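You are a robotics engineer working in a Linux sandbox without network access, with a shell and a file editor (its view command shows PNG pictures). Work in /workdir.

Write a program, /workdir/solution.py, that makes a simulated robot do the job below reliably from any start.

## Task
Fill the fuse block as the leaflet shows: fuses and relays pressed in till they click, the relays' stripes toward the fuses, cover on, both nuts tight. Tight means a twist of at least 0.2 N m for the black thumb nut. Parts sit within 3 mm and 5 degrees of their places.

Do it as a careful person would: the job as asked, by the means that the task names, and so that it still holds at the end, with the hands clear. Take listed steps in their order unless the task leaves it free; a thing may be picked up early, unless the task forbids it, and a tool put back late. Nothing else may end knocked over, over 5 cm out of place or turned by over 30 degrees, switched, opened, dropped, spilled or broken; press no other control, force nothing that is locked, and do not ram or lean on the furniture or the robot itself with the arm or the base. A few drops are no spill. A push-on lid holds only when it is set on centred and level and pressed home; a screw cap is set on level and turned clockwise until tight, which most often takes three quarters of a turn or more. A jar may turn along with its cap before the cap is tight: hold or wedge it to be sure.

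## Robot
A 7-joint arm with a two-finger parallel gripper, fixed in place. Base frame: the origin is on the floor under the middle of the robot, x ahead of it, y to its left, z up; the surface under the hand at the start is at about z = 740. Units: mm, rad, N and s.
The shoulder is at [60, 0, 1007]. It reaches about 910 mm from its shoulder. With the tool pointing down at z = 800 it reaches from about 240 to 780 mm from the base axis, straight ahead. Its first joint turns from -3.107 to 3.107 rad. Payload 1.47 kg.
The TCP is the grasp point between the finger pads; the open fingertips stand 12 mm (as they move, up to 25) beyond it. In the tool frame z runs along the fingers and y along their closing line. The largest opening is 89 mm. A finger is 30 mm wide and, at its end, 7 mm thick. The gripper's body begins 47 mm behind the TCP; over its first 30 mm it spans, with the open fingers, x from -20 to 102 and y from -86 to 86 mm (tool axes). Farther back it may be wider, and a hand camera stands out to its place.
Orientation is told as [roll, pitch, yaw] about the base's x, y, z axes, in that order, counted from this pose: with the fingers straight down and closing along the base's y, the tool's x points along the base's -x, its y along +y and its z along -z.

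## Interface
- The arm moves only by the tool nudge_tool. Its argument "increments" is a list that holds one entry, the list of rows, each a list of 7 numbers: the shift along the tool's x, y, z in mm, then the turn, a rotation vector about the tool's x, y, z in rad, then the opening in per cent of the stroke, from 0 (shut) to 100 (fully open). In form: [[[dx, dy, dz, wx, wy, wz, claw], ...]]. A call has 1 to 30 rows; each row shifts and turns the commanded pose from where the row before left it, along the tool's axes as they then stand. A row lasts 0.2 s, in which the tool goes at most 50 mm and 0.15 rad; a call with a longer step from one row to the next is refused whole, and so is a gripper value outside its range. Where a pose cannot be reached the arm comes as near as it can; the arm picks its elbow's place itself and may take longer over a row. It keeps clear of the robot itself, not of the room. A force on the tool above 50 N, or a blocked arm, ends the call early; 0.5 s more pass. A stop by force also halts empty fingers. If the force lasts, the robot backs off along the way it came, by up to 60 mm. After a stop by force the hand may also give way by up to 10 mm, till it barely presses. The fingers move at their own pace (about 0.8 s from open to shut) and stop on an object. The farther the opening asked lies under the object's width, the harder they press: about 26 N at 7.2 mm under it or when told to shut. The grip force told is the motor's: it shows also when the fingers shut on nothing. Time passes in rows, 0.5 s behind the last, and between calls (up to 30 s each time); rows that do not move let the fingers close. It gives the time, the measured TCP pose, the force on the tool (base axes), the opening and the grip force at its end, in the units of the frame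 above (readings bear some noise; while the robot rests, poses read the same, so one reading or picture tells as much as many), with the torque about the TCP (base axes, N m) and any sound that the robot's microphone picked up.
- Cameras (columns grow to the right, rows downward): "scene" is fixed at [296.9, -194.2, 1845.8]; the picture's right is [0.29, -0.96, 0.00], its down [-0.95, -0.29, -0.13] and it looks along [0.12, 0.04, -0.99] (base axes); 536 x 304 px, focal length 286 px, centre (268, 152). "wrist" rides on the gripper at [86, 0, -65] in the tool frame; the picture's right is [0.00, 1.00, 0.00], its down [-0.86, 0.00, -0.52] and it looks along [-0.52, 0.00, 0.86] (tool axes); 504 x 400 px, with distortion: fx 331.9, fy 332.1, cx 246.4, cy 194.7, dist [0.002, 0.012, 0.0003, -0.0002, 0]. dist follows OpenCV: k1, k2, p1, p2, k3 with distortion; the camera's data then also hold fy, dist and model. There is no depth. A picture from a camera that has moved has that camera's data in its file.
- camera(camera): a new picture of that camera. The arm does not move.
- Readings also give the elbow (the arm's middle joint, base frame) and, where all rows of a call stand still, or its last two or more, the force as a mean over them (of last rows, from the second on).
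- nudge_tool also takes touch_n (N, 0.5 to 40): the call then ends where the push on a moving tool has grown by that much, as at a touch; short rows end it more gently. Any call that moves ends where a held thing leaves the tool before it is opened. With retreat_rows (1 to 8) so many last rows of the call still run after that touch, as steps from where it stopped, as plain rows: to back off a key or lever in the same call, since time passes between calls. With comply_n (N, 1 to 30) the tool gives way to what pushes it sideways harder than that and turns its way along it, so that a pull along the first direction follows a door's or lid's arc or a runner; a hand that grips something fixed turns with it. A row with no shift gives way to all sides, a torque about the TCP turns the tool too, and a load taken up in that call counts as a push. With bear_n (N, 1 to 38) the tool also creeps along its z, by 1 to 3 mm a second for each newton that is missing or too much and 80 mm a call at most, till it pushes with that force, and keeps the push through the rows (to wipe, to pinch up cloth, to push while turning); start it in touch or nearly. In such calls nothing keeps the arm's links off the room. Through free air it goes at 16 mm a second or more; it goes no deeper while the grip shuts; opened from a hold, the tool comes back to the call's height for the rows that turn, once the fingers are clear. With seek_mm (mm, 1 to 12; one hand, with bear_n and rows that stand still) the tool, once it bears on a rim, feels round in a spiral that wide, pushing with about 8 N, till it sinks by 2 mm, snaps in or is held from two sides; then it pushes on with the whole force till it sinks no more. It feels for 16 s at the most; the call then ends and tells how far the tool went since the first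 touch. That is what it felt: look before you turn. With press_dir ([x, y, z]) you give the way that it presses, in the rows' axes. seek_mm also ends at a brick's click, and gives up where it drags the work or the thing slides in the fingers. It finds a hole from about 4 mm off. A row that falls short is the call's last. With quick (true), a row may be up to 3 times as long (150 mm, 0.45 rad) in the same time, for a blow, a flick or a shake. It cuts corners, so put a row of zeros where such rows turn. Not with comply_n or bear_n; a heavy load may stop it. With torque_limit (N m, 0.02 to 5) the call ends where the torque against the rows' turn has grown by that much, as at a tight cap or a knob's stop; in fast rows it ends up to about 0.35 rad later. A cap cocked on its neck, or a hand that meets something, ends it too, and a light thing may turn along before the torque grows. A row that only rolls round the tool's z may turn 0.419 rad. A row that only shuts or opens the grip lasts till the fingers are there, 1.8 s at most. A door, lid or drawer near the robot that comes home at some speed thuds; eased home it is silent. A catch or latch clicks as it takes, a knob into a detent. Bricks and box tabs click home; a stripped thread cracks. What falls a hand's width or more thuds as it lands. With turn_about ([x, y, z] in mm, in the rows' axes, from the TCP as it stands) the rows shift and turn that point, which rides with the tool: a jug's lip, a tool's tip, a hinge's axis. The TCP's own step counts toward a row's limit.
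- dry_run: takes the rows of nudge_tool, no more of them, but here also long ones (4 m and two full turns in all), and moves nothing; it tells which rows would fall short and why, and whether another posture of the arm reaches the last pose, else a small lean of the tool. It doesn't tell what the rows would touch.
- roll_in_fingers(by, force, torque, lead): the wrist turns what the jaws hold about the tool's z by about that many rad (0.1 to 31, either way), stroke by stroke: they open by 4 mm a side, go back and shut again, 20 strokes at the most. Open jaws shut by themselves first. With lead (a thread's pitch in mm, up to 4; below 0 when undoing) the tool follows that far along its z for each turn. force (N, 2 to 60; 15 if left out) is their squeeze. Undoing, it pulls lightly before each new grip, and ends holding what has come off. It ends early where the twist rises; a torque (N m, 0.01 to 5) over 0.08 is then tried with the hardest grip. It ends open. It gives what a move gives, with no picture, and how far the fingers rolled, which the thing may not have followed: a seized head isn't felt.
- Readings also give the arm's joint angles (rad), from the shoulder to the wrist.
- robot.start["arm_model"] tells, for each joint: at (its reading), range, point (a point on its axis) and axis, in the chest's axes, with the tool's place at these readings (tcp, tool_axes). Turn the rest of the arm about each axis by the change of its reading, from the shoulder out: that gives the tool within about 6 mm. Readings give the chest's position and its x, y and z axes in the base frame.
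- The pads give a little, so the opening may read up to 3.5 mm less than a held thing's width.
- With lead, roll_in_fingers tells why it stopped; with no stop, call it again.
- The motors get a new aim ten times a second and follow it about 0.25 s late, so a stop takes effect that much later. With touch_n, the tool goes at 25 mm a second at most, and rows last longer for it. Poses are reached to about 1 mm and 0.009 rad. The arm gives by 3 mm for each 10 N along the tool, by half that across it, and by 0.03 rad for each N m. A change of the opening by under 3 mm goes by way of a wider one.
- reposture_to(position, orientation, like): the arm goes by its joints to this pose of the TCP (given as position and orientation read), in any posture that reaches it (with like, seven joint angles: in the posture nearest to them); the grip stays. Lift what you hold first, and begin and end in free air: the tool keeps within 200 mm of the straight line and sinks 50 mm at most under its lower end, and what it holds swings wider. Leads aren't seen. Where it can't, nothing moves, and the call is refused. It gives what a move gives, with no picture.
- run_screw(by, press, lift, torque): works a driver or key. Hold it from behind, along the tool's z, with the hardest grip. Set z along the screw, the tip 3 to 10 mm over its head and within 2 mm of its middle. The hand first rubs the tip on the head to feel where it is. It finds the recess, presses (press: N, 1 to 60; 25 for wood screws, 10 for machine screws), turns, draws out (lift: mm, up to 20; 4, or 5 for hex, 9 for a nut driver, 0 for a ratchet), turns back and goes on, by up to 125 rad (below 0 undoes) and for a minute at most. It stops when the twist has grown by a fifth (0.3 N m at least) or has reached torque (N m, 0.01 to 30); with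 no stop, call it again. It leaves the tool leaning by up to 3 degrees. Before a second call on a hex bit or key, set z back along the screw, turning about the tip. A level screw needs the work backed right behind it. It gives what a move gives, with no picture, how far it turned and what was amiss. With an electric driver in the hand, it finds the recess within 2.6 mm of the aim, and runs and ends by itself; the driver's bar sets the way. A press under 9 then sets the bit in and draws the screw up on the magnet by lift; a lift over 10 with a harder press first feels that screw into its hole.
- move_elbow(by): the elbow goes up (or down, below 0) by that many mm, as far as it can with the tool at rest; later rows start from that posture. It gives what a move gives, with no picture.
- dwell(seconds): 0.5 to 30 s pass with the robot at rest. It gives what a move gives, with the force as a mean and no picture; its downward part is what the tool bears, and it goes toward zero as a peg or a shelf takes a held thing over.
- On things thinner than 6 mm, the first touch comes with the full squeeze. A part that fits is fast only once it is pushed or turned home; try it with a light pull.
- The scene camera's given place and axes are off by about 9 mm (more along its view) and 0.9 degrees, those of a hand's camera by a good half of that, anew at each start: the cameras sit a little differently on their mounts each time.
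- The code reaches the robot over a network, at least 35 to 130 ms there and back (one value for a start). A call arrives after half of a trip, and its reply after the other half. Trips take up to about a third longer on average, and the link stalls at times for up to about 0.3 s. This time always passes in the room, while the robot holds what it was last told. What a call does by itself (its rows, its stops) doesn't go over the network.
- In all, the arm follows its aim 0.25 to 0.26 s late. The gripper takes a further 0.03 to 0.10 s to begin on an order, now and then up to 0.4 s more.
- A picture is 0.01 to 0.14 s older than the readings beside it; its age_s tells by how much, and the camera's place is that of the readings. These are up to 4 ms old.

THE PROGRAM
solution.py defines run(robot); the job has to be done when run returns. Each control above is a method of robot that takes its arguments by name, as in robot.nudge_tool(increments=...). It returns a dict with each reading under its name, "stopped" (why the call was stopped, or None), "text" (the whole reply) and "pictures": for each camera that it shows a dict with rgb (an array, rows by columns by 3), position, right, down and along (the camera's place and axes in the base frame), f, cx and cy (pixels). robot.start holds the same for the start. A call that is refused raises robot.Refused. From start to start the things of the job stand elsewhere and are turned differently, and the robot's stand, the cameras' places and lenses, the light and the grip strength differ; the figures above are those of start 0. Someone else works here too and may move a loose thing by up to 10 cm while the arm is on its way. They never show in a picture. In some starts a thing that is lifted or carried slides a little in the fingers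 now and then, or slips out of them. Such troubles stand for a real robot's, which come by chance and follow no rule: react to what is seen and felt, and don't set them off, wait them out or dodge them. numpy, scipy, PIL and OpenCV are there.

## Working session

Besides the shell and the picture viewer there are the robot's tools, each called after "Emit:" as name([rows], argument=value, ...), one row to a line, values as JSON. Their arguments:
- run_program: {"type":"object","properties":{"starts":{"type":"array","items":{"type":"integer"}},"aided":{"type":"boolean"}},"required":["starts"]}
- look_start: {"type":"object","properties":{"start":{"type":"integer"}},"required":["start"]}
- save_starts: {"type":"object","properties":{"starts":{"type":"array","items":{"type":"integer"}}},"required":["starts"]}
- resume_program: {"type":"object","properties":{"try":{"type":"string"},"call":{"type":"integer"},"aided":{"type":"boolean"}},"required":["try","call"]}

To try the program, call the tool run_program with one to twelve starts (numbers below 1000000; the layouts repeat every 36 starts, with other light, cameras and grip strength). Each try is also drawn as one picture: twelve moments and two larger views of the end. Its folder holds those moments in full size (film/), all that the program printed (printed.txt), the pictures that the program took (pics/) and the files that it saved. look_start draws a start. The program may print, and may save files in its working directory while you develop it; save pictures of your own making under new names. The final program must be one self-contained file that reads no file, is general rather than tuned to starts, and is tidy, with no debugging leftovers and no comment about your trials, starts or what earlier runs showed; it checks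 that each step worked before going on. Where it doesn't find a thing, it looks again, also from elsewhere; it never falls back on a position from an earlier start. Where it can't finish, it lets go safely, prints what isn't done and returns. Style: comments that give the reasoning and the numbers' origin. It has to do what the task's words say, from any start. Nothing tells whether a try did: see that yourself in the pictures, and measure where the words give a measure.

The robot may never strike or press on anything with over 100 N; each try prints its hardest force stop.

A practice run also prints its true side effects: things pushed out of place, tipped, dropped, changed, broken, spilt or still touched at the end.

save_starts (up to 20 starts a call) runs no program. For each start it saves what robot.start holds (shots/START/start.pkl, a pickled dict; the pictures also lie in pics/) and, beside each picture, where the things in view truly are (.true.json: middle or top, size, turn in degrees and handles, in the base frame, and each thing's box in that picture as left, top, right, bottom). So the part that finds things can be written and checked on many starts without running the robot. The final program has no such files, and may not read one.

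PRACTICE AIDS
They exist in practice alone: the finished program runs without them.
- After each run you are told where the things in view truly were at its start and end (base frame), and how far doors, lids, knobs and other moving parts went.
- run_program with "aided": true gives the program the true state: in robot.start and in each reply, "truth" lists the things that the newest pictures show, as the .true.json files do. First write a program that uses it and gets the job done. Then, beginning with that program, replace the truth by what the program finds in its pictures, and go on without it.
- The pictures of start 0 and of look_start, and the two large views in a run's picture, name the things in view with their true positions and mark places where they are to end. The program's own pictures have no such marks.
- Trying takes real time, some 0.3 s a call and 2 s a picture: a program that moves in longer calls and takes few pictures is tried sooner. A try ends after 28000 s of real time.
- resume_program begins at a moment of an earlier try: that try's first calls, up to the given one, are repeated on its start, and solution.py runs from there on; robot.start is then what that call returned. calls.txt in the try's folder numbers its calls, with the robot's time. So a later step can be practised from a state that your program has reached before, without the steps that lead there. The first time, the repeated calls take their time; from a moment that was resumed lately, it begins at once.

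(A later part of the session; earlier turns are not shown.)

```bash
cd /workdir && ls && wc -l src/* && cat src/10_base.py src/20_hand.py
```

```text
ba0.py
build.sh
cdev.py
core.py
dev.py
ds.py
exp.py
fake.py
fit0.py
fit1.py
lib0.py
mont.py
pics
runs
shots
solution.py
src
start0
tmp
truth.py
vis0.py
  179 src/10_base.py
  202 src/20_hand.py
  137 src/30_shapes.py
  149 src/40_see.py
   94 src/50_fix.py
   75 src/52_paint.py
  224 src/54_find.py
  135 src/60_move.py
  218 src/70_plan.py
   68 src/80_job.py
 1481 total
import collections
import functools
import itertools

import cv2
import numpy as np
from scipy.ndimage import distance_transform_edt, gaussian_filter, maximum_filter
from scipy.optimize import least_squares
from scipy.spatial.transform import Rotation

# ---------------------------------------------------------------- geometry

EX, EY, EZ = np.eye(3)
TOOL_DOWN = np.diag([-1.0, 1.0, -1.0])  # the tool's axes at orientation [0, 0, 0]


def rot(vector):
    return Rotation.from_rotvec(np.asarray(vector, float)).as_matrix()


def rotvec(matrix):
    return Rotation.from_matrix(matrix).as_rotvec()


def unit(v):
    return v / np.maximum(np.linalg.norm(v, axis=-1, keepdims=True), 1e-9)


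def heading(angle):
    return np.array([np.cos(angle), np.sin(angle), 0.0])


def bearing(v):
    return np.arctan2(v[1], v[0])


class Pose:
    """A place p and axes R; `a @ b` chains poses, `a(points)` carries points."""

    def __init__(self, p=(0, 0, 0), R=None):
        self.p = np.array(p, float)
        self.R = np.eye(3) if R is None else np.array(R, float)

    def __call__(self, points):
        return np.asarray(points, float) @ self.R.T + self.p

    def __matmul__(self, other):
        return Pose(self(other.p), self.R @ other.R)

    def inv(self):
        return Pose(-self.p @ self.R, self.R.T)

    def shifted(self, by):
        return Pose(self.p + by, self.R)

    def nudged(self, step):
        """Shifted by step[:3] and turned about its own origin by step[3:] (outer axes)."""
        return Pose(self.p + step[:3], rot(step[3:]) @ self.R)

    def angle_to(self, other):
        return np.linalg.norm(rotvec(self.R.T @ other.R))


def flat(x, y, z, yaw):
    return Pose((x, y, z), rot(EZ * yaw))


class Boxes:
    """A set of boxes, each with its middle, half sizes and axes."""

    def __init__(self, middles=(), halves=(), axes=None):
        self.c = np.array(middles, float).reshape(-1, 3)
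        self.h = np.array(halves, float).reshape(-1, 3)
        self.R = np.tile(np.eye(3), (len(self.c), 1, 1)) if axes is None else axes

    @staticmethod
    def spanning(*spans):
        """Boxes from rows of (x0, x1, y0, y1, z0, z1)."""
        s = np.array(spans, float).reshape(-1, 3, 2)
        return Boxes(s.mean(2), np.abs(s[..., 1] - s[..., 0]) / 2)

    def __add__(self, other):
        return Boxes(np.r_[self.c, other.c], np.r_[self.h, other.h], np.r_[self.R, other.R])

    def __getitem__(self, which):
        return Boxes(self.c[which], self.h[which], self.R[which].reshape(-1, 3, 3))

    def __len__(self):
        return len(self.c)

    def at(self, pose):
        return Boxes(pose(self.c), self.h, pose.R @ self.R)

    def grown(self, by):
        return Boxes(self.c, np.maximum(self.h + by, 0.01), self.R)

    def near(self, point, reach):
        return self[self.distances(np.array([point]))[:, 0] < reach]

    def distances(self, points):
        """Signed distances, one row for each box."""
        d = np.abs((points[None] - self.c[:, None]) @ self.R) - self.h[:, None]
        return np.linalg.norm(np.maximum(d, 0), axis=2) + np.minimum(d.max(2), 0)

    def distance(self, points):
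        """Signed distance of each point to the nearest box."""
        flat_points = points.reshape(-1, 3)
        best = np.full(len(flat_points), 1e3)
        for k in range(len(self)):
            best = np.minimum(best, self[[k]].distances(flat_points)[0])
        return best.reshape(points.shape[:-1])

    def passage(self, k, eye, rays):
        """At how many times its length each ray from the eye enters and leaves box k."""
        origin, rays = (eye - self.c[k]) @ self.R[k], rays @ self.R[k] + 1e-9
        a, b = (-self.h[k] - origin) / rays, (self.h[k] - origin) / rays
        return np.minimum(a, b).max(-1), np.maximum(a, b).min(-1)

    def hide(self, points, eye):
        """Which points have a box between them and the eye."""
        hidden = np.zeros(points.shape[:-1], bool)
        for k in range(len(self)):
            enter, leave = self.passage(k, eye, points - eye)
            hidden |= (enter < leave) & (enter < 1) & (leave > 0)
        return hidden

    def corners(self):
        signs = np.array(list(itertools.product((-1, 1), repeat=3)))
        return self.c[:, None] + (signs * self.h[:, None]) @ self.R.transpose(0, 2, 1)

    def skin(self, spacing):
        """Points all over the boxes' faces."""
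        out = [np.zeros((0, 3))]
        for c, h, R in zip(self.c, self.h, self.R):
            ticks = [np.linspace(-1, 1, int(np.ceil(2 * s / spacing)) + 1) for s in h]
            grid = np.stack(np.meshgrid(*ticks), -1).reshape(-1, 3)
            out.append(c + (grid[np.abs(grid).max(1) > 0.999] * h) @ R.T)
        return np.concatenate(out)


class Relief:
    """The height of the topmost box over each cell of a patch. What stays above
    it can also be lifted straight up, so one test covers a pose and the way to it."""

    def __init__(self, boxes, floor, middle, reach, cell):
        self.low, self.cell = np.float32(middle[:2]) - np.float32(reach), cell
        size = int(2 * reach / cell) + 1
        self.z = np.full((size, size), floor, np.float32)
        spans = (boxes.corners()[..., :2] - self.low) / cell
        for c, h, R, span in zip(boxes.c, boxes.h, boxes.R, spans):
            i0, j0 = np.clip(np.floor(span.min(0)), 0, size).astype(int)
            i1, j1 = np.clip(np.ceil(span.max(0)) + 1, 0, size).astype(int)
            x, y = np.ogrid[i0:i1, j0:j1]
            x, y = x * cell + self.low[0] - c[0], y * cell + self.low[1] - c[1]
            enter, leave = -np.inf, np.inf
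            for k in range(3):  # where the plumb line through a cell enters and leaves each slab
                offset, rise = x * R[0, k] + y * R[1, k], R[2, k] + 1e-9
                enter = np.maximum(enter, -offset / rise - h[k] / abs(rise))
                leave = np.minimum(leave, -offset / rise + h[k] / abs(rise))
            patch = self.z[i0:i1, j0:j1]
            patch[:] = np.maximum(patch, np.where(enter <= leave, leave + c[2], floor))

    def under(self, points):
        cells = np.clip(np.rint((points[..., :2] - self.low) / self.cell), 0, len(self.z) - 1).astype(np.int32)
        return self.z[cells[..., 0], cells[..., 1]]

    def rise(self, points, p, R):
        """For each of many poses (p, R), how far it has to go up for all the points that it carries to be above."""
        carried = points.astype(np.float32) @ R.transpose(0, 2, 1).astype(np.float32) + p[:, None].astype(np.float32)
        return np.maximum((self.under(carried) - carried[..., 2]).max(1), 0)

    def clears(self, points, p, R):
        return self.rise(points, p, R) == 0


def stacked(poses):
    return np.array([a.p for a in poses]).reshape(-1, 3), np.array([a.R for a in poses]).reshape(-1, 3, 3)


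# ---------------------------------------------------------------- the hand and the arm

STROKE = 89.0
CAMERA_ALONG = unit(np.array([-0.52, 0.0, 0.86]))
CAMERA = Pose((86, 0, -65), np.transpose([EY, np.cross(CAMERA_ALONG, EY), CAMERA_ALONG]))


def tip_length(gap):
    """How far the fingertips stand beyond the TCP: they swing on 55 mm links
    (the curve fits touches on the table at gaps of 0, 30, 50 and 89 mm)."""
    return np.sqrt(55.0 ** 2 - (gap / 2 - 8.7) ** 2) - 30.55


def finger_boxes(gap):
    """Both fingers in the tool frame: blade, rib on its back, link."""
    g, t = gap / 2, tip_length(gap)
    spans = []
    for s in (1, -1):
        spans += [(-15, 15, s * g, s * (g + 7), t - 43, t),
                  (-9, 9, s * (g + 7), s * (g + 12), t - 43, t - 10),
                  (-17, 17, s * g, s * (g + 22), t - 60, t - 40)]
    return Boxes.spanning(*spans)


def body_boxes(gap):
    """The rest of the hand, as the scene camera shows it from the side and the front."""
    links = 62 + gap * 0.3
    body = Boxes.spanning((-16, 16, -links, links, -92, tip_length(gap) - 58),
                          (-27, 27, -55, 55, -80, -46),
                          (-39, 39, -53, 53, -160, -80),
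                          (-61, -30, -18, 18, -124, -84),
                          (-46, 46, -56, 56, -200, -155))
    camera = Boxes([(97, 0, -86), (60, 0, -112)], [(15, 15, 14), (36, 7, 7)],
                   np.array([rot(EY * -0.545)] * 2))
    return body + camera


@functools.cache
def hand_points(gap, spacing):
    return (finger_boxes(gap) + body_boxes(gap)).skin(spacing)


class Kinematics:
    """The arm's chain from robot.start, for many postures at once."""

    def __init__(self, start):
        model = start["arm_model"]
        chest = Pose(start["chest position"], np.transpose(start["chest axes"]))
        self.at = np.array(model["at"])
        self.low, self.high = np.transpose(model["range"])
        self.points = chest(model["point"])
        self.axes = unit(np.array(model["axis"]) @ chest.R.T)
        self.tool = chest @ Pose(model["tcp"], np.transpose(model["tool_axes"]))
        self.shoulder = self.points[0]

    def forward(self, q):
        """Tool places and axes, and the joints' places and axes."""
        R, t = np.tile(np.eye(3), (len(q), 1, 1)), np.zeros((len(q), 3))
        points, axes = [], []
        for j in range(7):
            points.append(R @ self.points[j] + t)
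            axes.append(R @ self.axes[j])
            K = np.cross(np.eye(3), self.axes[j])
            a = (q[:, j] - self.at[j])[:, None, None]
            R = R @ (np.eye(3) + np.sin(a) * K + (1 - np.cos(a)) * (K @ K))
            t = points[-1] - R @ self.points[j]
        return R @ self.tool.p + t, R @ self.tool.R, np.stack(points, 1), np.stack(axes, 1)

    def refine(self, poses, q, rounds=12, righting=0):
        """Damped least squares from postures q; in the first rounds the spare freedom may right the elbow.
        Returns the postures and what they miss by (mm, with 300 mm to the radian)."""
        p, R = stacked(poses)
        q = np.array(q, float)
        for k in range(rounds):
            tool_p, tool_R, points, axes = self.forward(q)
            miss = np.c_[(p - tool_p) / 300, rotvec(R @ tool_R.transpose(0, 2, 1))]
            Jt = np.concatenate([np.cross(axes, tool_p[:, None] - points) / 300, axes], 2)
            J = Jt.transpose(0, 2, 1)
            drift = np.zeros(q.shape + (1,))
            if k < righting:
                drift[:, 2, 0] = -0.3 * q[:, 2]
            step = drift + Jt @ np.linalg.solve(J @ Jt + 1e-3 * np.eye(6), miss[..., None] - J @ drift)
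            step = step[..., 0] / np.maximum(1, np.abs(step).max(1) / 0.5)
            q = np.clip(q + step, self.low + 0.1, self.high - 0.1)
        return q, 300 * np.linalg.norm(miss, axis=1)

    def solve(self, poses):
        """For each pose a posture and its awkwardness (infinite if out of reach)."""
        seeds = []
        for pose in poses:
            swing = bearing(pose.p - 200 * pose.R[:, 2] - self.shoulder)
            roll = np.angle(np.exp(1j * (swing - bearing(pose.R[:, 0]))))
            seeds += [(swing, 0.3, 0, 1.6, 0, 1.2, np.clip(roll, -2.7, 2.7))]
            side = np.sign(pose.R[:, 2] @ heading(swing + np.pi / 2))
            seeds += [(swing, 0.3, 0, 1.8, 1.2 * side, 0.9, np.clip(roll - side, -2.7, 2.7))]
        q, miss = self.refine([pose for pose in poses for _ in range(2)], seeds, 30, 22)
        cost = np.where(miss < 0.7, self.awkwardness(q), np.inf).reshape(-1, 2)
        best = cost.argmin(1)
        rows = np.arange(len(poses))
        return q.reshape(-1, 2, 7)[rows, best], cost[rows, best]

    def pose(self, q):
        p, R, _, _ = self.forward(q[None])
        return Pose(p[0], R[0])

    @staticmethod
    def awkwardness(q):
        """Grows near a joint's end, a stretched elbow (joint 4 at 0) or a straight
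        wrist (joint 6 at 0): there the arm swings its elbow or falls short."""
        a = np.abs(q)
        return (0.1 * a[:, 6] + 0.1 * a[:, 4] + 0.5 * a[:, 2] + 3 * np.maximum(a[:, 6] - 2.5, 0)
                + 2 * np.maximum(a[:, 4] - 2.0, 0) + 2 * np.maximum(0.5 - q[:, 3], 0)
                + 2 * np.maximum(q[:, 3] - 2.7, 0) + 3 * np.maximum(0.45 - a[:, 5], 0) + 0.3 * (q[:, 5] < 0))

    def link_clearance(self, q, obstacles):
        """Room round the wrist, the forearm and the elbow, taken as balls."""
        tool_p, tool_R, joints, _ = self.forward(q)
        elbow, wrist, back = joints[:, 3], joints[:, 5], -tool_R[:, :, 2]
        balls = [(tool_p + 225 * back, 52), (wrist, 72), (elbow, 75)]
        balls += [(wrist + f * (elbow - wrist), 62) for f in (0.25, 0.5, 0.75)]
        return np.min([obstacles.distance(c) - r for c, r in balls], 0)


class Trouble(Exception):
    """A step did not go as planned; the caller looks again and retries."""


class Arm:
    """Moves the tool by absolute poses and keeps the latest readings."""

    def __init__(self, robot):
        self.robot = robot
        self.kin = Kinematics(robot.start)
        self.opening = STROKE
        self.sounds = ""
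        self.note(robot.start)
        self.aim = self.pose

    def note(self, reply):
        self.reply = reply
        self.pose = Pose(reply["position"],
                         Rotation.from_euler("xyz", reply["orientation"]).as_matrix() @ TOOL_DOWN)
        self.q = np.array(reply["joint angles"])
        self.gap = reply["finger_gap"]
        self.force = np.array(reply.get("mean force", reply["wrist_force"]))
        self.sounds += str(reply.get("heard") or "")
        self.cut_short = bool(reply["stopped"]) or "out of reach" in reply["text"]

    def move(self, *poses, pace=40.0, rest=1, **options):
        """Straight lines through the poses at `pace` mm a row, then `rest` still rows.
        Tells whether the tool got there."""
        claw = float(np.clip(100 * self.opening / STROKE, 0, 100))
        rows = []
        for pose in poses:
            shift, turn = pose.p - self.aim.p, rotvec(self.aim.R.T @ pose.R)
            n = int(max(1, np.ceil(np.linalg.norm(shift) / pace), np.ceil(np.linalg.norm(turn) / 0.12)))
            rows += [[*(shift @ self.aim.R @ rot(turn * k / n) / n).tolist(), *(turn / n).tolist(), claw]
                     for k in range(n)]
            self.aim = pose
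        rows += [[0.0] * 6 + [claw]] * rest
        for k in range(0, len(rows), 30):
            self.note(self.robot.nudge_tool(increments=[rows[k:k + 30]], **options))
            if self.cut_short:
                break
        if self.cut_short or "bear_n" in options:
            self.aim = self.pose
        return not self.cut_short

    def settle(self, pose, within=0.4, tries=6):
        """Goes to a pose in free air and works off the miss: the joints move in
        steps of about 1 mm at the tool, so each small correction lands anew."""
        arrived = self.move(pose, pace=20)
        for _ in range(tries):
            miss = self.pose.p - pose.p
            if not arrived or np.linalg.norm(miss * (1, 1, 0.5)) < within:
                break
            turn = rotvec(self.pose.R @ pose.R.T)
            self.aim = pose.nudged(0.7 * np.r_[miss, turn * (np.linalg.norm(turn) > 0.006)])
            arrived = self.move(pose)
        return arrived

    def touch(self, direction, distance, force=3.0, pace=2.0):
        """Creeps along a direction till something pushes back; tells whether it did."""
        return not self.move(self.aim.shifted(distance * direction), pace=pace, rest=0, touch_n=force)

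    def fingers(self, opening):
        self.opening = opening
        self.move(rest=2)

    def swing(self, q):
        """Goes to a posture by the joints."""
        pose = self.kin.pose(q)
        angles = Rotation.from_matrix(pose.R @ TOOL_DOWN).as_euler("xyz")
        try:
            self.note(self.robot.reposture_to(position=pose.p.tolist(), orientation=angles.tolist(), like=q.tolist()))
            self.aim = self.pose if self.cut_short else pose
        except self.robot.Refused:
            self.move(pose)
        if self.cut_short:
            raise Trouble("the arm was held up on its way")
```

```bash
cd /workdir && cat src/30_shapes.py src/40_see.py
```

```text
# ---------------------------------------------------------------- the things (sizes measured in rectified pictures)

def grid(xs, ys, zs):
    return np.stack(np.meshgrid(xs, ys, zs, indexing="ij"), -1).reshape(-1, 3).astype(float)


def circle(radius, centre, count):
    return np.array([centre + radius * heading(2 * np.pi * k / count) for k in range(count)])


class Shape:
    """A loose thing: a body about the origin, to grip it by, and `others`, the rest of it.
    marks: points that tell which way round it is, as (tone, points, weight).
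    rings: circular edges about z, as (centre, radius, whether the far half shows too)."""

    def __init__(self, name, half, rounding, others, marks=(), rings=()):
        self.name, self.half, self.rounding, self.marks, self.rings = name, np.array(half), rounding, marks, rings
        self.turned = rounding is None  # a cylinder about z
        self.body = Boxes([(0, 0, 0)], [half])
        self.boxes = self.body + others
        self.corners = self.boxes.corners().reshape(-1, 3)
        self.foot = -self.corners[:, 2].min()  # from the body's middle down to what it stands on
        # Points just under the body's skin show its paint from every side.
        inner = self.half - 1.0
        self.core = (np.r_[circle(inner[0], inner[2] * EZ, 16), circle(inner[0], -inner[2] * EZ, 16)] if self.turned
                     else Boxes([(0, 0, 0)], [inner]).skin(0.9 * inner.max()))

    def outline(self, eye):
        """Points on the edges seen from `eye`, their tangents, outward directions and weights."""
        rows = [] if self.turned else box_outline(self.half, self.rounding, eye)
        for centre, radius, whole in self.rings:
            rows += [np.r_[centre + radius * out, np.cross(EZ, out), out, 1.0]
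                     for out in circle(1, np.zeros(3), 12 + int(radius))
                     if whole or out @ unit(eye - centre - radius * out) > 0.1]
        rows = np.array(rows).reshape(-1, 10)
        return rows[:, :3], rows[:, 3:6], rows[:, 6:9], rows[:, 9]


def box_outline(half, rounding, eye):
    """Rows for Shape.outline. An edge between two faces in view is fainter than the silhouette."""
    rows = []
    for axis, su, sv in itertools.product(range(3), (-1, 1), (-1, 1)):
        tangent, nu, nv = np.roll(np.eye(3), -axis, 0) * [[1], [su], [sv]]
        core = (nu + nv) * (half - rounding)
        sight = unit((eye - core) * (1 - tangent))
        most, least = max(sight @ nu, sight @ nv), min(sight @ nu, sight @ nv)
        if most < 0 or 0 < least < 0.05:
            continue
        outward = np.cross(tangent, sight) if least <= 0 else unit(nu + nv)
        outward = outward * np.sign(outward @ (nu + nv))
        rows += [np.r_[core + rounding * outward + t * tangent, tangent, outward, 1.0 if least <= 0 else 0.5]
                 for t in np.linspace(-1, 1, int(half[axis] / 1.5) + 1) * (half[axis] - 1.8)]
    return rows


# Fuses and relays have their legs along -z; a relay's stripe lies toward -x.
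FUSE = Shape("fuse", (14.55, 4.4, 11.0), 0.1,
             Boxes.spanning((4.1, 12.25, -0.5, 0.5, -22.6, -11), (-12.25, -4.1, -0.5, 0.5, -22.6, -11)),
             [("metal", grid((-10, -6.3, 6.3, 10), [0], (-20.5, -17, -13.5)), 0.4)])
RELAY = Shape("relay", (14, 14, 14.2), 0.9,
              Boxes.spanning((8.2, 9.8, -3.15, 3.15, -26.6, -14), (-11.2, -4.9, -0.8, 0.8, -26.6, -14),
                             (-3.15, 3.15, 7.6, 9.2, -26.6, -14), (-3.15, 3.15, -9.2, -7.6, -26.6, -14)),
              [("metal", np.r_[grid((9, -8), [0], (-23.5, -20.5)), grid([0], (-8.4, 8.4), (-23.5, -20.5))], 0.25),
               ("orange", grid((-11.3, -9.1), (-9, -3, 3, 9), [14.3]), 0.5)])
NUT = Shape("nut", (12.8, 12.8, 5), None, Boxes.spanning((-7, 7, -7, 7, -10, -5)),
            rings=[(5 * EZ, 12.5, True), (5 * EZ, 3.2, True), (-5 * EZ, 12.6, False)])
EYELETS = np.array([(96, 0, -8.5), (-96, 0, -8.5)])
COVER = Shape("cover", (25, 7, 9), 1.0, Boxes.spanning((-110, 110, -52, 52, -37, -8.5)),
              [("brass", np.concatenate([circle(6, centre, 8) for centre in EYELETS]), 1.0)],
              [(centre, radius, True) for centre in EYELETS for radius in (3.5, 8.5)])


class Thing:
    def __init__(self, shape, paint, pose):
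        self.shape, self.paint, self.pose = shape, paint, pose
        self.kind = shape, paint
        self.fitted = False  # whether it is in its place on the block
        self.grade = 0.0  # the share of its edges that the pictures confirmed

    def __str__(self):
        return f"{self.paint} {self.shape.name}"

    @property
    def boxes(self):
        return self.shape.boxes.at(self.pose)


class Fixture:
    """Something screwed to the bench, known by the dark openings in its top face.
    Its origin is the middle of that face, with x toward the relays' row."""

    def __init__(self, height, half, openings, boxes):
        self.height, self.half, self.boxes = height, half, boxes
        self.openings = np.array(openings, float)  # rows of x, y, width, length, darkness

    def template(self, cell):
        x, y = np.meshgrid(*[np.arange(-(h // cell), h // cell + 1) * cell for h in self.half], indexing="ij")
        template = np.zeros(x.shape)
        for cx, cy, width, length, darkness in self.openings:
            template -= (darkness * np.clip((width / 2 - abs(x - cx)) / cell + 0.5, 0, 1)
                         * np.clip((length / 2 - abs(y - cy)) / cell + 0.5, 0, 1))
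        return cv2.GaussianBlur(template.astype(np.float32), (0, 0), 0.6)

    def rims(self):
        """Points on the openings' rims, their tangents and the directions into the openings."""
        out = []
        for cx, cy, width, length, _ in self.openings:
            for along, across, long, wide in ((EX, EY, width, length), (EY, EX, length, width)):
                ticks = np.linspace(-1, 1, int(long / 6) + 1) * (long / 2 - 2) if long > 6 else [0]
                out += [np.r_[np.array([cx, cy, 0]) + t * along + s * wide / 2 * across, along, -s * across]
                        for t in ticks for s in (-1, 1)]
        return np.split(np.array(out), 3, axis=1)


# The leaflet: K1 to K4 and F1 to F8.
RELAY_PAINTS = ("black", "blue", "black", "white")
FUSE_PAINTS = ("green", "yellow", "red", "orange", "blue", "yellow", "orange", "green")
KIT = collections.Counter([(RELAY, paint) for paint in RELAY_PAINTS] + [(FUSE, paint) for paint in FUSE_PAINTS]
                          + [(COVER, "grey"), (NUT, "black"), (NUT, "black")])

RELAY_POCKETS = [(27.0, 63.0 - 42 * k) for k in range(4)]  # K1 to K4
FUSE_POCKETS = [(-27.0, 70.0 - 20 * k) for k in range(8)]  # F1 to F8
STUDS = [(0.0, 96.0), (0.0, -96.0)]
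HOLDER_SLOTS = [(-32.35, 84.0 - 24 * k) for k in range(8)]

BLOCK = Fixture(42, (52, 110),
                [(x, y, 29, 29, 0.5) for x, y in RELAY_POCKETS] + [(x, y, 30, 9.8, 1) for x, y in FUSE_POCKETS],
                Boxes.spanning((-52, 52, -110, 110, -42, 0), (-62, 62, -134, 134, -42, -34),
                               (-25, 25, -130, 130, -42, -20.5), *[(-6, 6, y - 6, y + 6, 0, 25) for _, y in STUDS],
                               *[(-3, 3, y - 3, y + 3, 0, 36) for _, y in STUDS]))
HOLDER = Fixture(16, (60, 105),
                 [(x + side, y, 10.6, 3.6, 1) for x, y in HOLDER_SLOTS for side in (-8.4, 8.4)]
                 + [(32.7 + x, 72.0 - 48 * k + y, *size, 1) for k in range(4) for x, y, size in
                    ((9, 0, (3.6, 8.9)), (-8, 0, (8.9, 3.6)), (0, 8.4, (8.9, 3.6)), (0, -8.4, (8.9, 3.6)))],
                 Boxes.spanning((-60, 60, -105, 105, -16, 0)))


# ---------------------------------------------------------------- pictures

class View:
    """A picture of the hand camera with the pose it was taken from."""

    def __init__(self, picture, tool, gap, mount):
        self.focal = np.array([picture["f"], picture.get("fy", picture["f"])])
        self.centre = np.array([picture["cx"], picture["cy"]])
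        lens = np.r_[np.c_[np.diag(self.focal), self.centre], [EZ]]
        maps = cv2.initUndistortRectifyMap(lens, np.array(picture.get("dist", np.zeros(5)), float), None, lens,
                                           picture["rgb"].shape[1::-1], cv2.CV_32FC1)
        self.rgb = cv2.remap(picture["rgb"], *maps, cv2.INTER_CUBIC, borderMode=cv2.BORDER_REPLICATE)
        axes = np.transpose([picture["right"], picture["down"], picture["along"]])
        self.told = Pose(picture["position"], Rotation.from_matrix(axes).as_matrix())
        self.tool, self.gap = tool, gap
        self.fingers = finger_boxes(gap).at(tool)
        self.remount(mount)

    def remount(self, mount):
        """mount: the camera's true pose in the frame that the robot tells."""
        self.camera = self.told @ mount
        self.eye = self.camera.p

    def image(self):
        return self.rgb.astype(np.float32)

    @property
    def light(self):
        return np.log(self.image.mean(2) + 12)

    @property
    def tint(self):
        """Red and blue against green: shade hardly alters them."""
        logs = np.log(self.image + 12)
        return logs[..., ::2] - logs[..., 1:2]

    def clear(self):
        """1 where neither the picture's border nor a finger is in the way."""
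        layer = 1 - self.cover(self.fingers.grown(1.5))
        layer[:3] = layer[-3:] = layer[:, :3] = layer[:, -3:] = 0
        return layer

    def locate(self, points):
        """The points' pixels and their depths."""
        v = (points - self.eye) @ self.camera.R
        return v[..., :2] / np.maximum(v[..., 2:], 1.0) * self.focal + self.centre, v[..., 2]

    def project(self, points):
        return self.locate(points)[0]

    def rays(self, pixels):
        return (pixels - self.centre) / self.focal @ self.camera.R[:, :2].T + self.camera.R[:, 2]

    def on_plane(self, pixel, z):
        """Where the ray through a pixel meets the level z."""
        ray = self.rays(pixel)
        return self.eye + ray * (z - self.eye[2]) / min(ray[2], -1e-3)

    def depth_of(self, boxes):
        """A layer with the depth of the nearest box, infinite where there is none."""
        layer = np.full(self.rgb.shape[:2], np.inf, np.float32)
        for k in range(len(boxes)):
            rows, columns = np.nonzero(self.cover(boxes[[k]]))
            enter, _ = boxes.passage(k, self.eye, self.rays(np.c_[columns, rows]))
            layer[rows, columns] = np.minimum(layer[rows, columns], enter)
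        return layer

    def from_above(self, layer, frame, half, cell=1.0):
        """The layer as laid on the plane of `frame`, rows along its x and columns along
        its y, and which of those cells the picture shows."""
        x, y = np.meshgrid(*[np.arange(-(h // cell), h // cell + 1) * cell for h in half], indexing="ij")
        pixels = self.project(frame(np.stack([x, y, 0 * x], -1)))
        return self.sample(layer, pixels), self.sample(self.clear, pixels) > 0.99

    def cover(self, boxes):
        """A layer that is 1 where the boxes appear."""
        layer = np.zeros(self.rgb.shape[:2], np.float32)
        for pixels, depths in zip(*self.locate(boxes.corners())):
            if depths.max() > 20:
                hull = cv2.convexHull(np.rint(8 * np.clip(pixels, -3e4, 3e4)).astype(np.int32))
                cv2.fillConvexPoly(layer, hull, 1.0, cv2.LINE_8, 3)
        return layer

    def framed(self, pixels, border=3):
        size = np.array(self.rgb.shape[1::-1])
        return ((pixels > border) & (pixels < size - 1 - border)).all(-1)

    @staticmethod
    def sample(layer, pixels):
        """Bilinear values of a picture layer at pixels of any shape."""
        flat_pixels = pixels.reshape(-1, 2).astype(np.float32)
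        count = len(flat_pixels)
        padded = np.zeros((count // 1000 + 1, 1000, 2), np.float32)  # remap takes no long rows
        padded.reshape(-1, 2)[:count] = flat_pixels
        values = cv2.remap(layer, padded, None, cv2.INTER_LINEAR, borderMode=cv2.BORDER_REPLICATE)
        return values.reshape((-1,) + layer.shape[2:])[:count].reshape(pixels.shape[:-1] + layer.shape[2:])

    def find_edges(self, points, tangents, outward, reach, layer=None):
        """Looks up to `reach` pixels to either side of model edges for the picture's
        own. With a layer, for the place where that falls going outward; else for the
        sharpest change of colour. Returns edge pixels, their normals and strengths."""
        at = self.project(points)
        along = unit(self.project(points + 0.5 * tangents) - at)
        normal = along[:, ::-1] * (1, -1)
        normal *= np.where(((self.project(points + 0.5 * outward) - at) * normal).sum(1) < 0, -1, 1)[:, None]
        steps = np.arange(-reach - 1.5, reach + 1.6, 0.5)
        line = at[:, None] + steps[:, None] * normal[:, None]
        profile = sum(self.sample(self.image if layer is None else layer, line + s * along[:, None])
                      for s in (-1.2, 0, 1.2)) / 3
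        slope = profile[:, :-4] - profile[:, 4:]
        slope = np.linalg.norm(slope, axis=2) if layer is None else np.maximum(slope, 0)
        steps = steps[2:-2]
        peak = (slope[:, 1:-1] >= slope[:, :-2]) & (slope[:, 1:-1] > slope[:, 2:])
        liking = slope[:, 1:-1] * peak * np.exp(-0.7 * (steps[1:-1] / reach) ** 2)
        k, rows = liking.argmax(1) + 1, np.arange(len(at))
        a, b, c = slope[rows, k - 1], slope[rows, k], slope[rows, k + 1]
        offset = steps[k] + 0.25 * np.clip((a - c) / np.minimum(a - 2 * b + c, -1e-6), -1, 1)
        return at + offset[:, None] * normal, normal, b * (liking.max(1) > 0) * self.framed(at)


def correlation(patch, template):
    """Normalised correlation; the floor under the spread keeps blank areas from matching."""
    even = np.full(template.shape, 1 / template.size, np.float32)
    mean, square, product = (cv2.matchTemplate(a, b, cv2.TM_CCORR) for a, b in (
        (patch, even), (patch ** 2, even), (patch, even * (template - template.mean()) / template.std())))
    return product / np.sqrt(np.abs(square - mean ** 2) + 0.02 ** 2)


def match(patch, template, frame, cell, turns, halves=False):
    """Where a template fits best in a patch from View.from_above: (correlation, pose).
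    With `halves` the worse half counts, so that one row of openings alone is no match."""
    patch, template = (patch - np.median(patch)).astype(np.float32), template.astype(np.float32)
    middle, half = (np.array(patch.shape) - 1) / 2, np.array(template.shape) // 2
    found = []
    for turn in turns:
        warp = cv2.getRotationMatrix2D(middle[::-1].tolist(), -np.degrees(turn), 1)
        turned = cv2.warpAffine(patch, warp, patch.shape[::-1], borderMode=cv2.BORDER_REPLICATE)
        if halves:
            cut = half[0]
            score = np.minimum(correlation(turned[:-cut - 1], template[:cut]), correlation(turned[cut:], template[cut:]))
        else:
            score = correlation(turned, template)
        at = np.unravel_index(score.argmax(), score.shape)
        found.append((score[at], frame @ flat(0, 0, 0, turn) @ Pose((*((at + half - middle) * cell), 0))))
    return max(found, key=lambda entry: entry[0])
```

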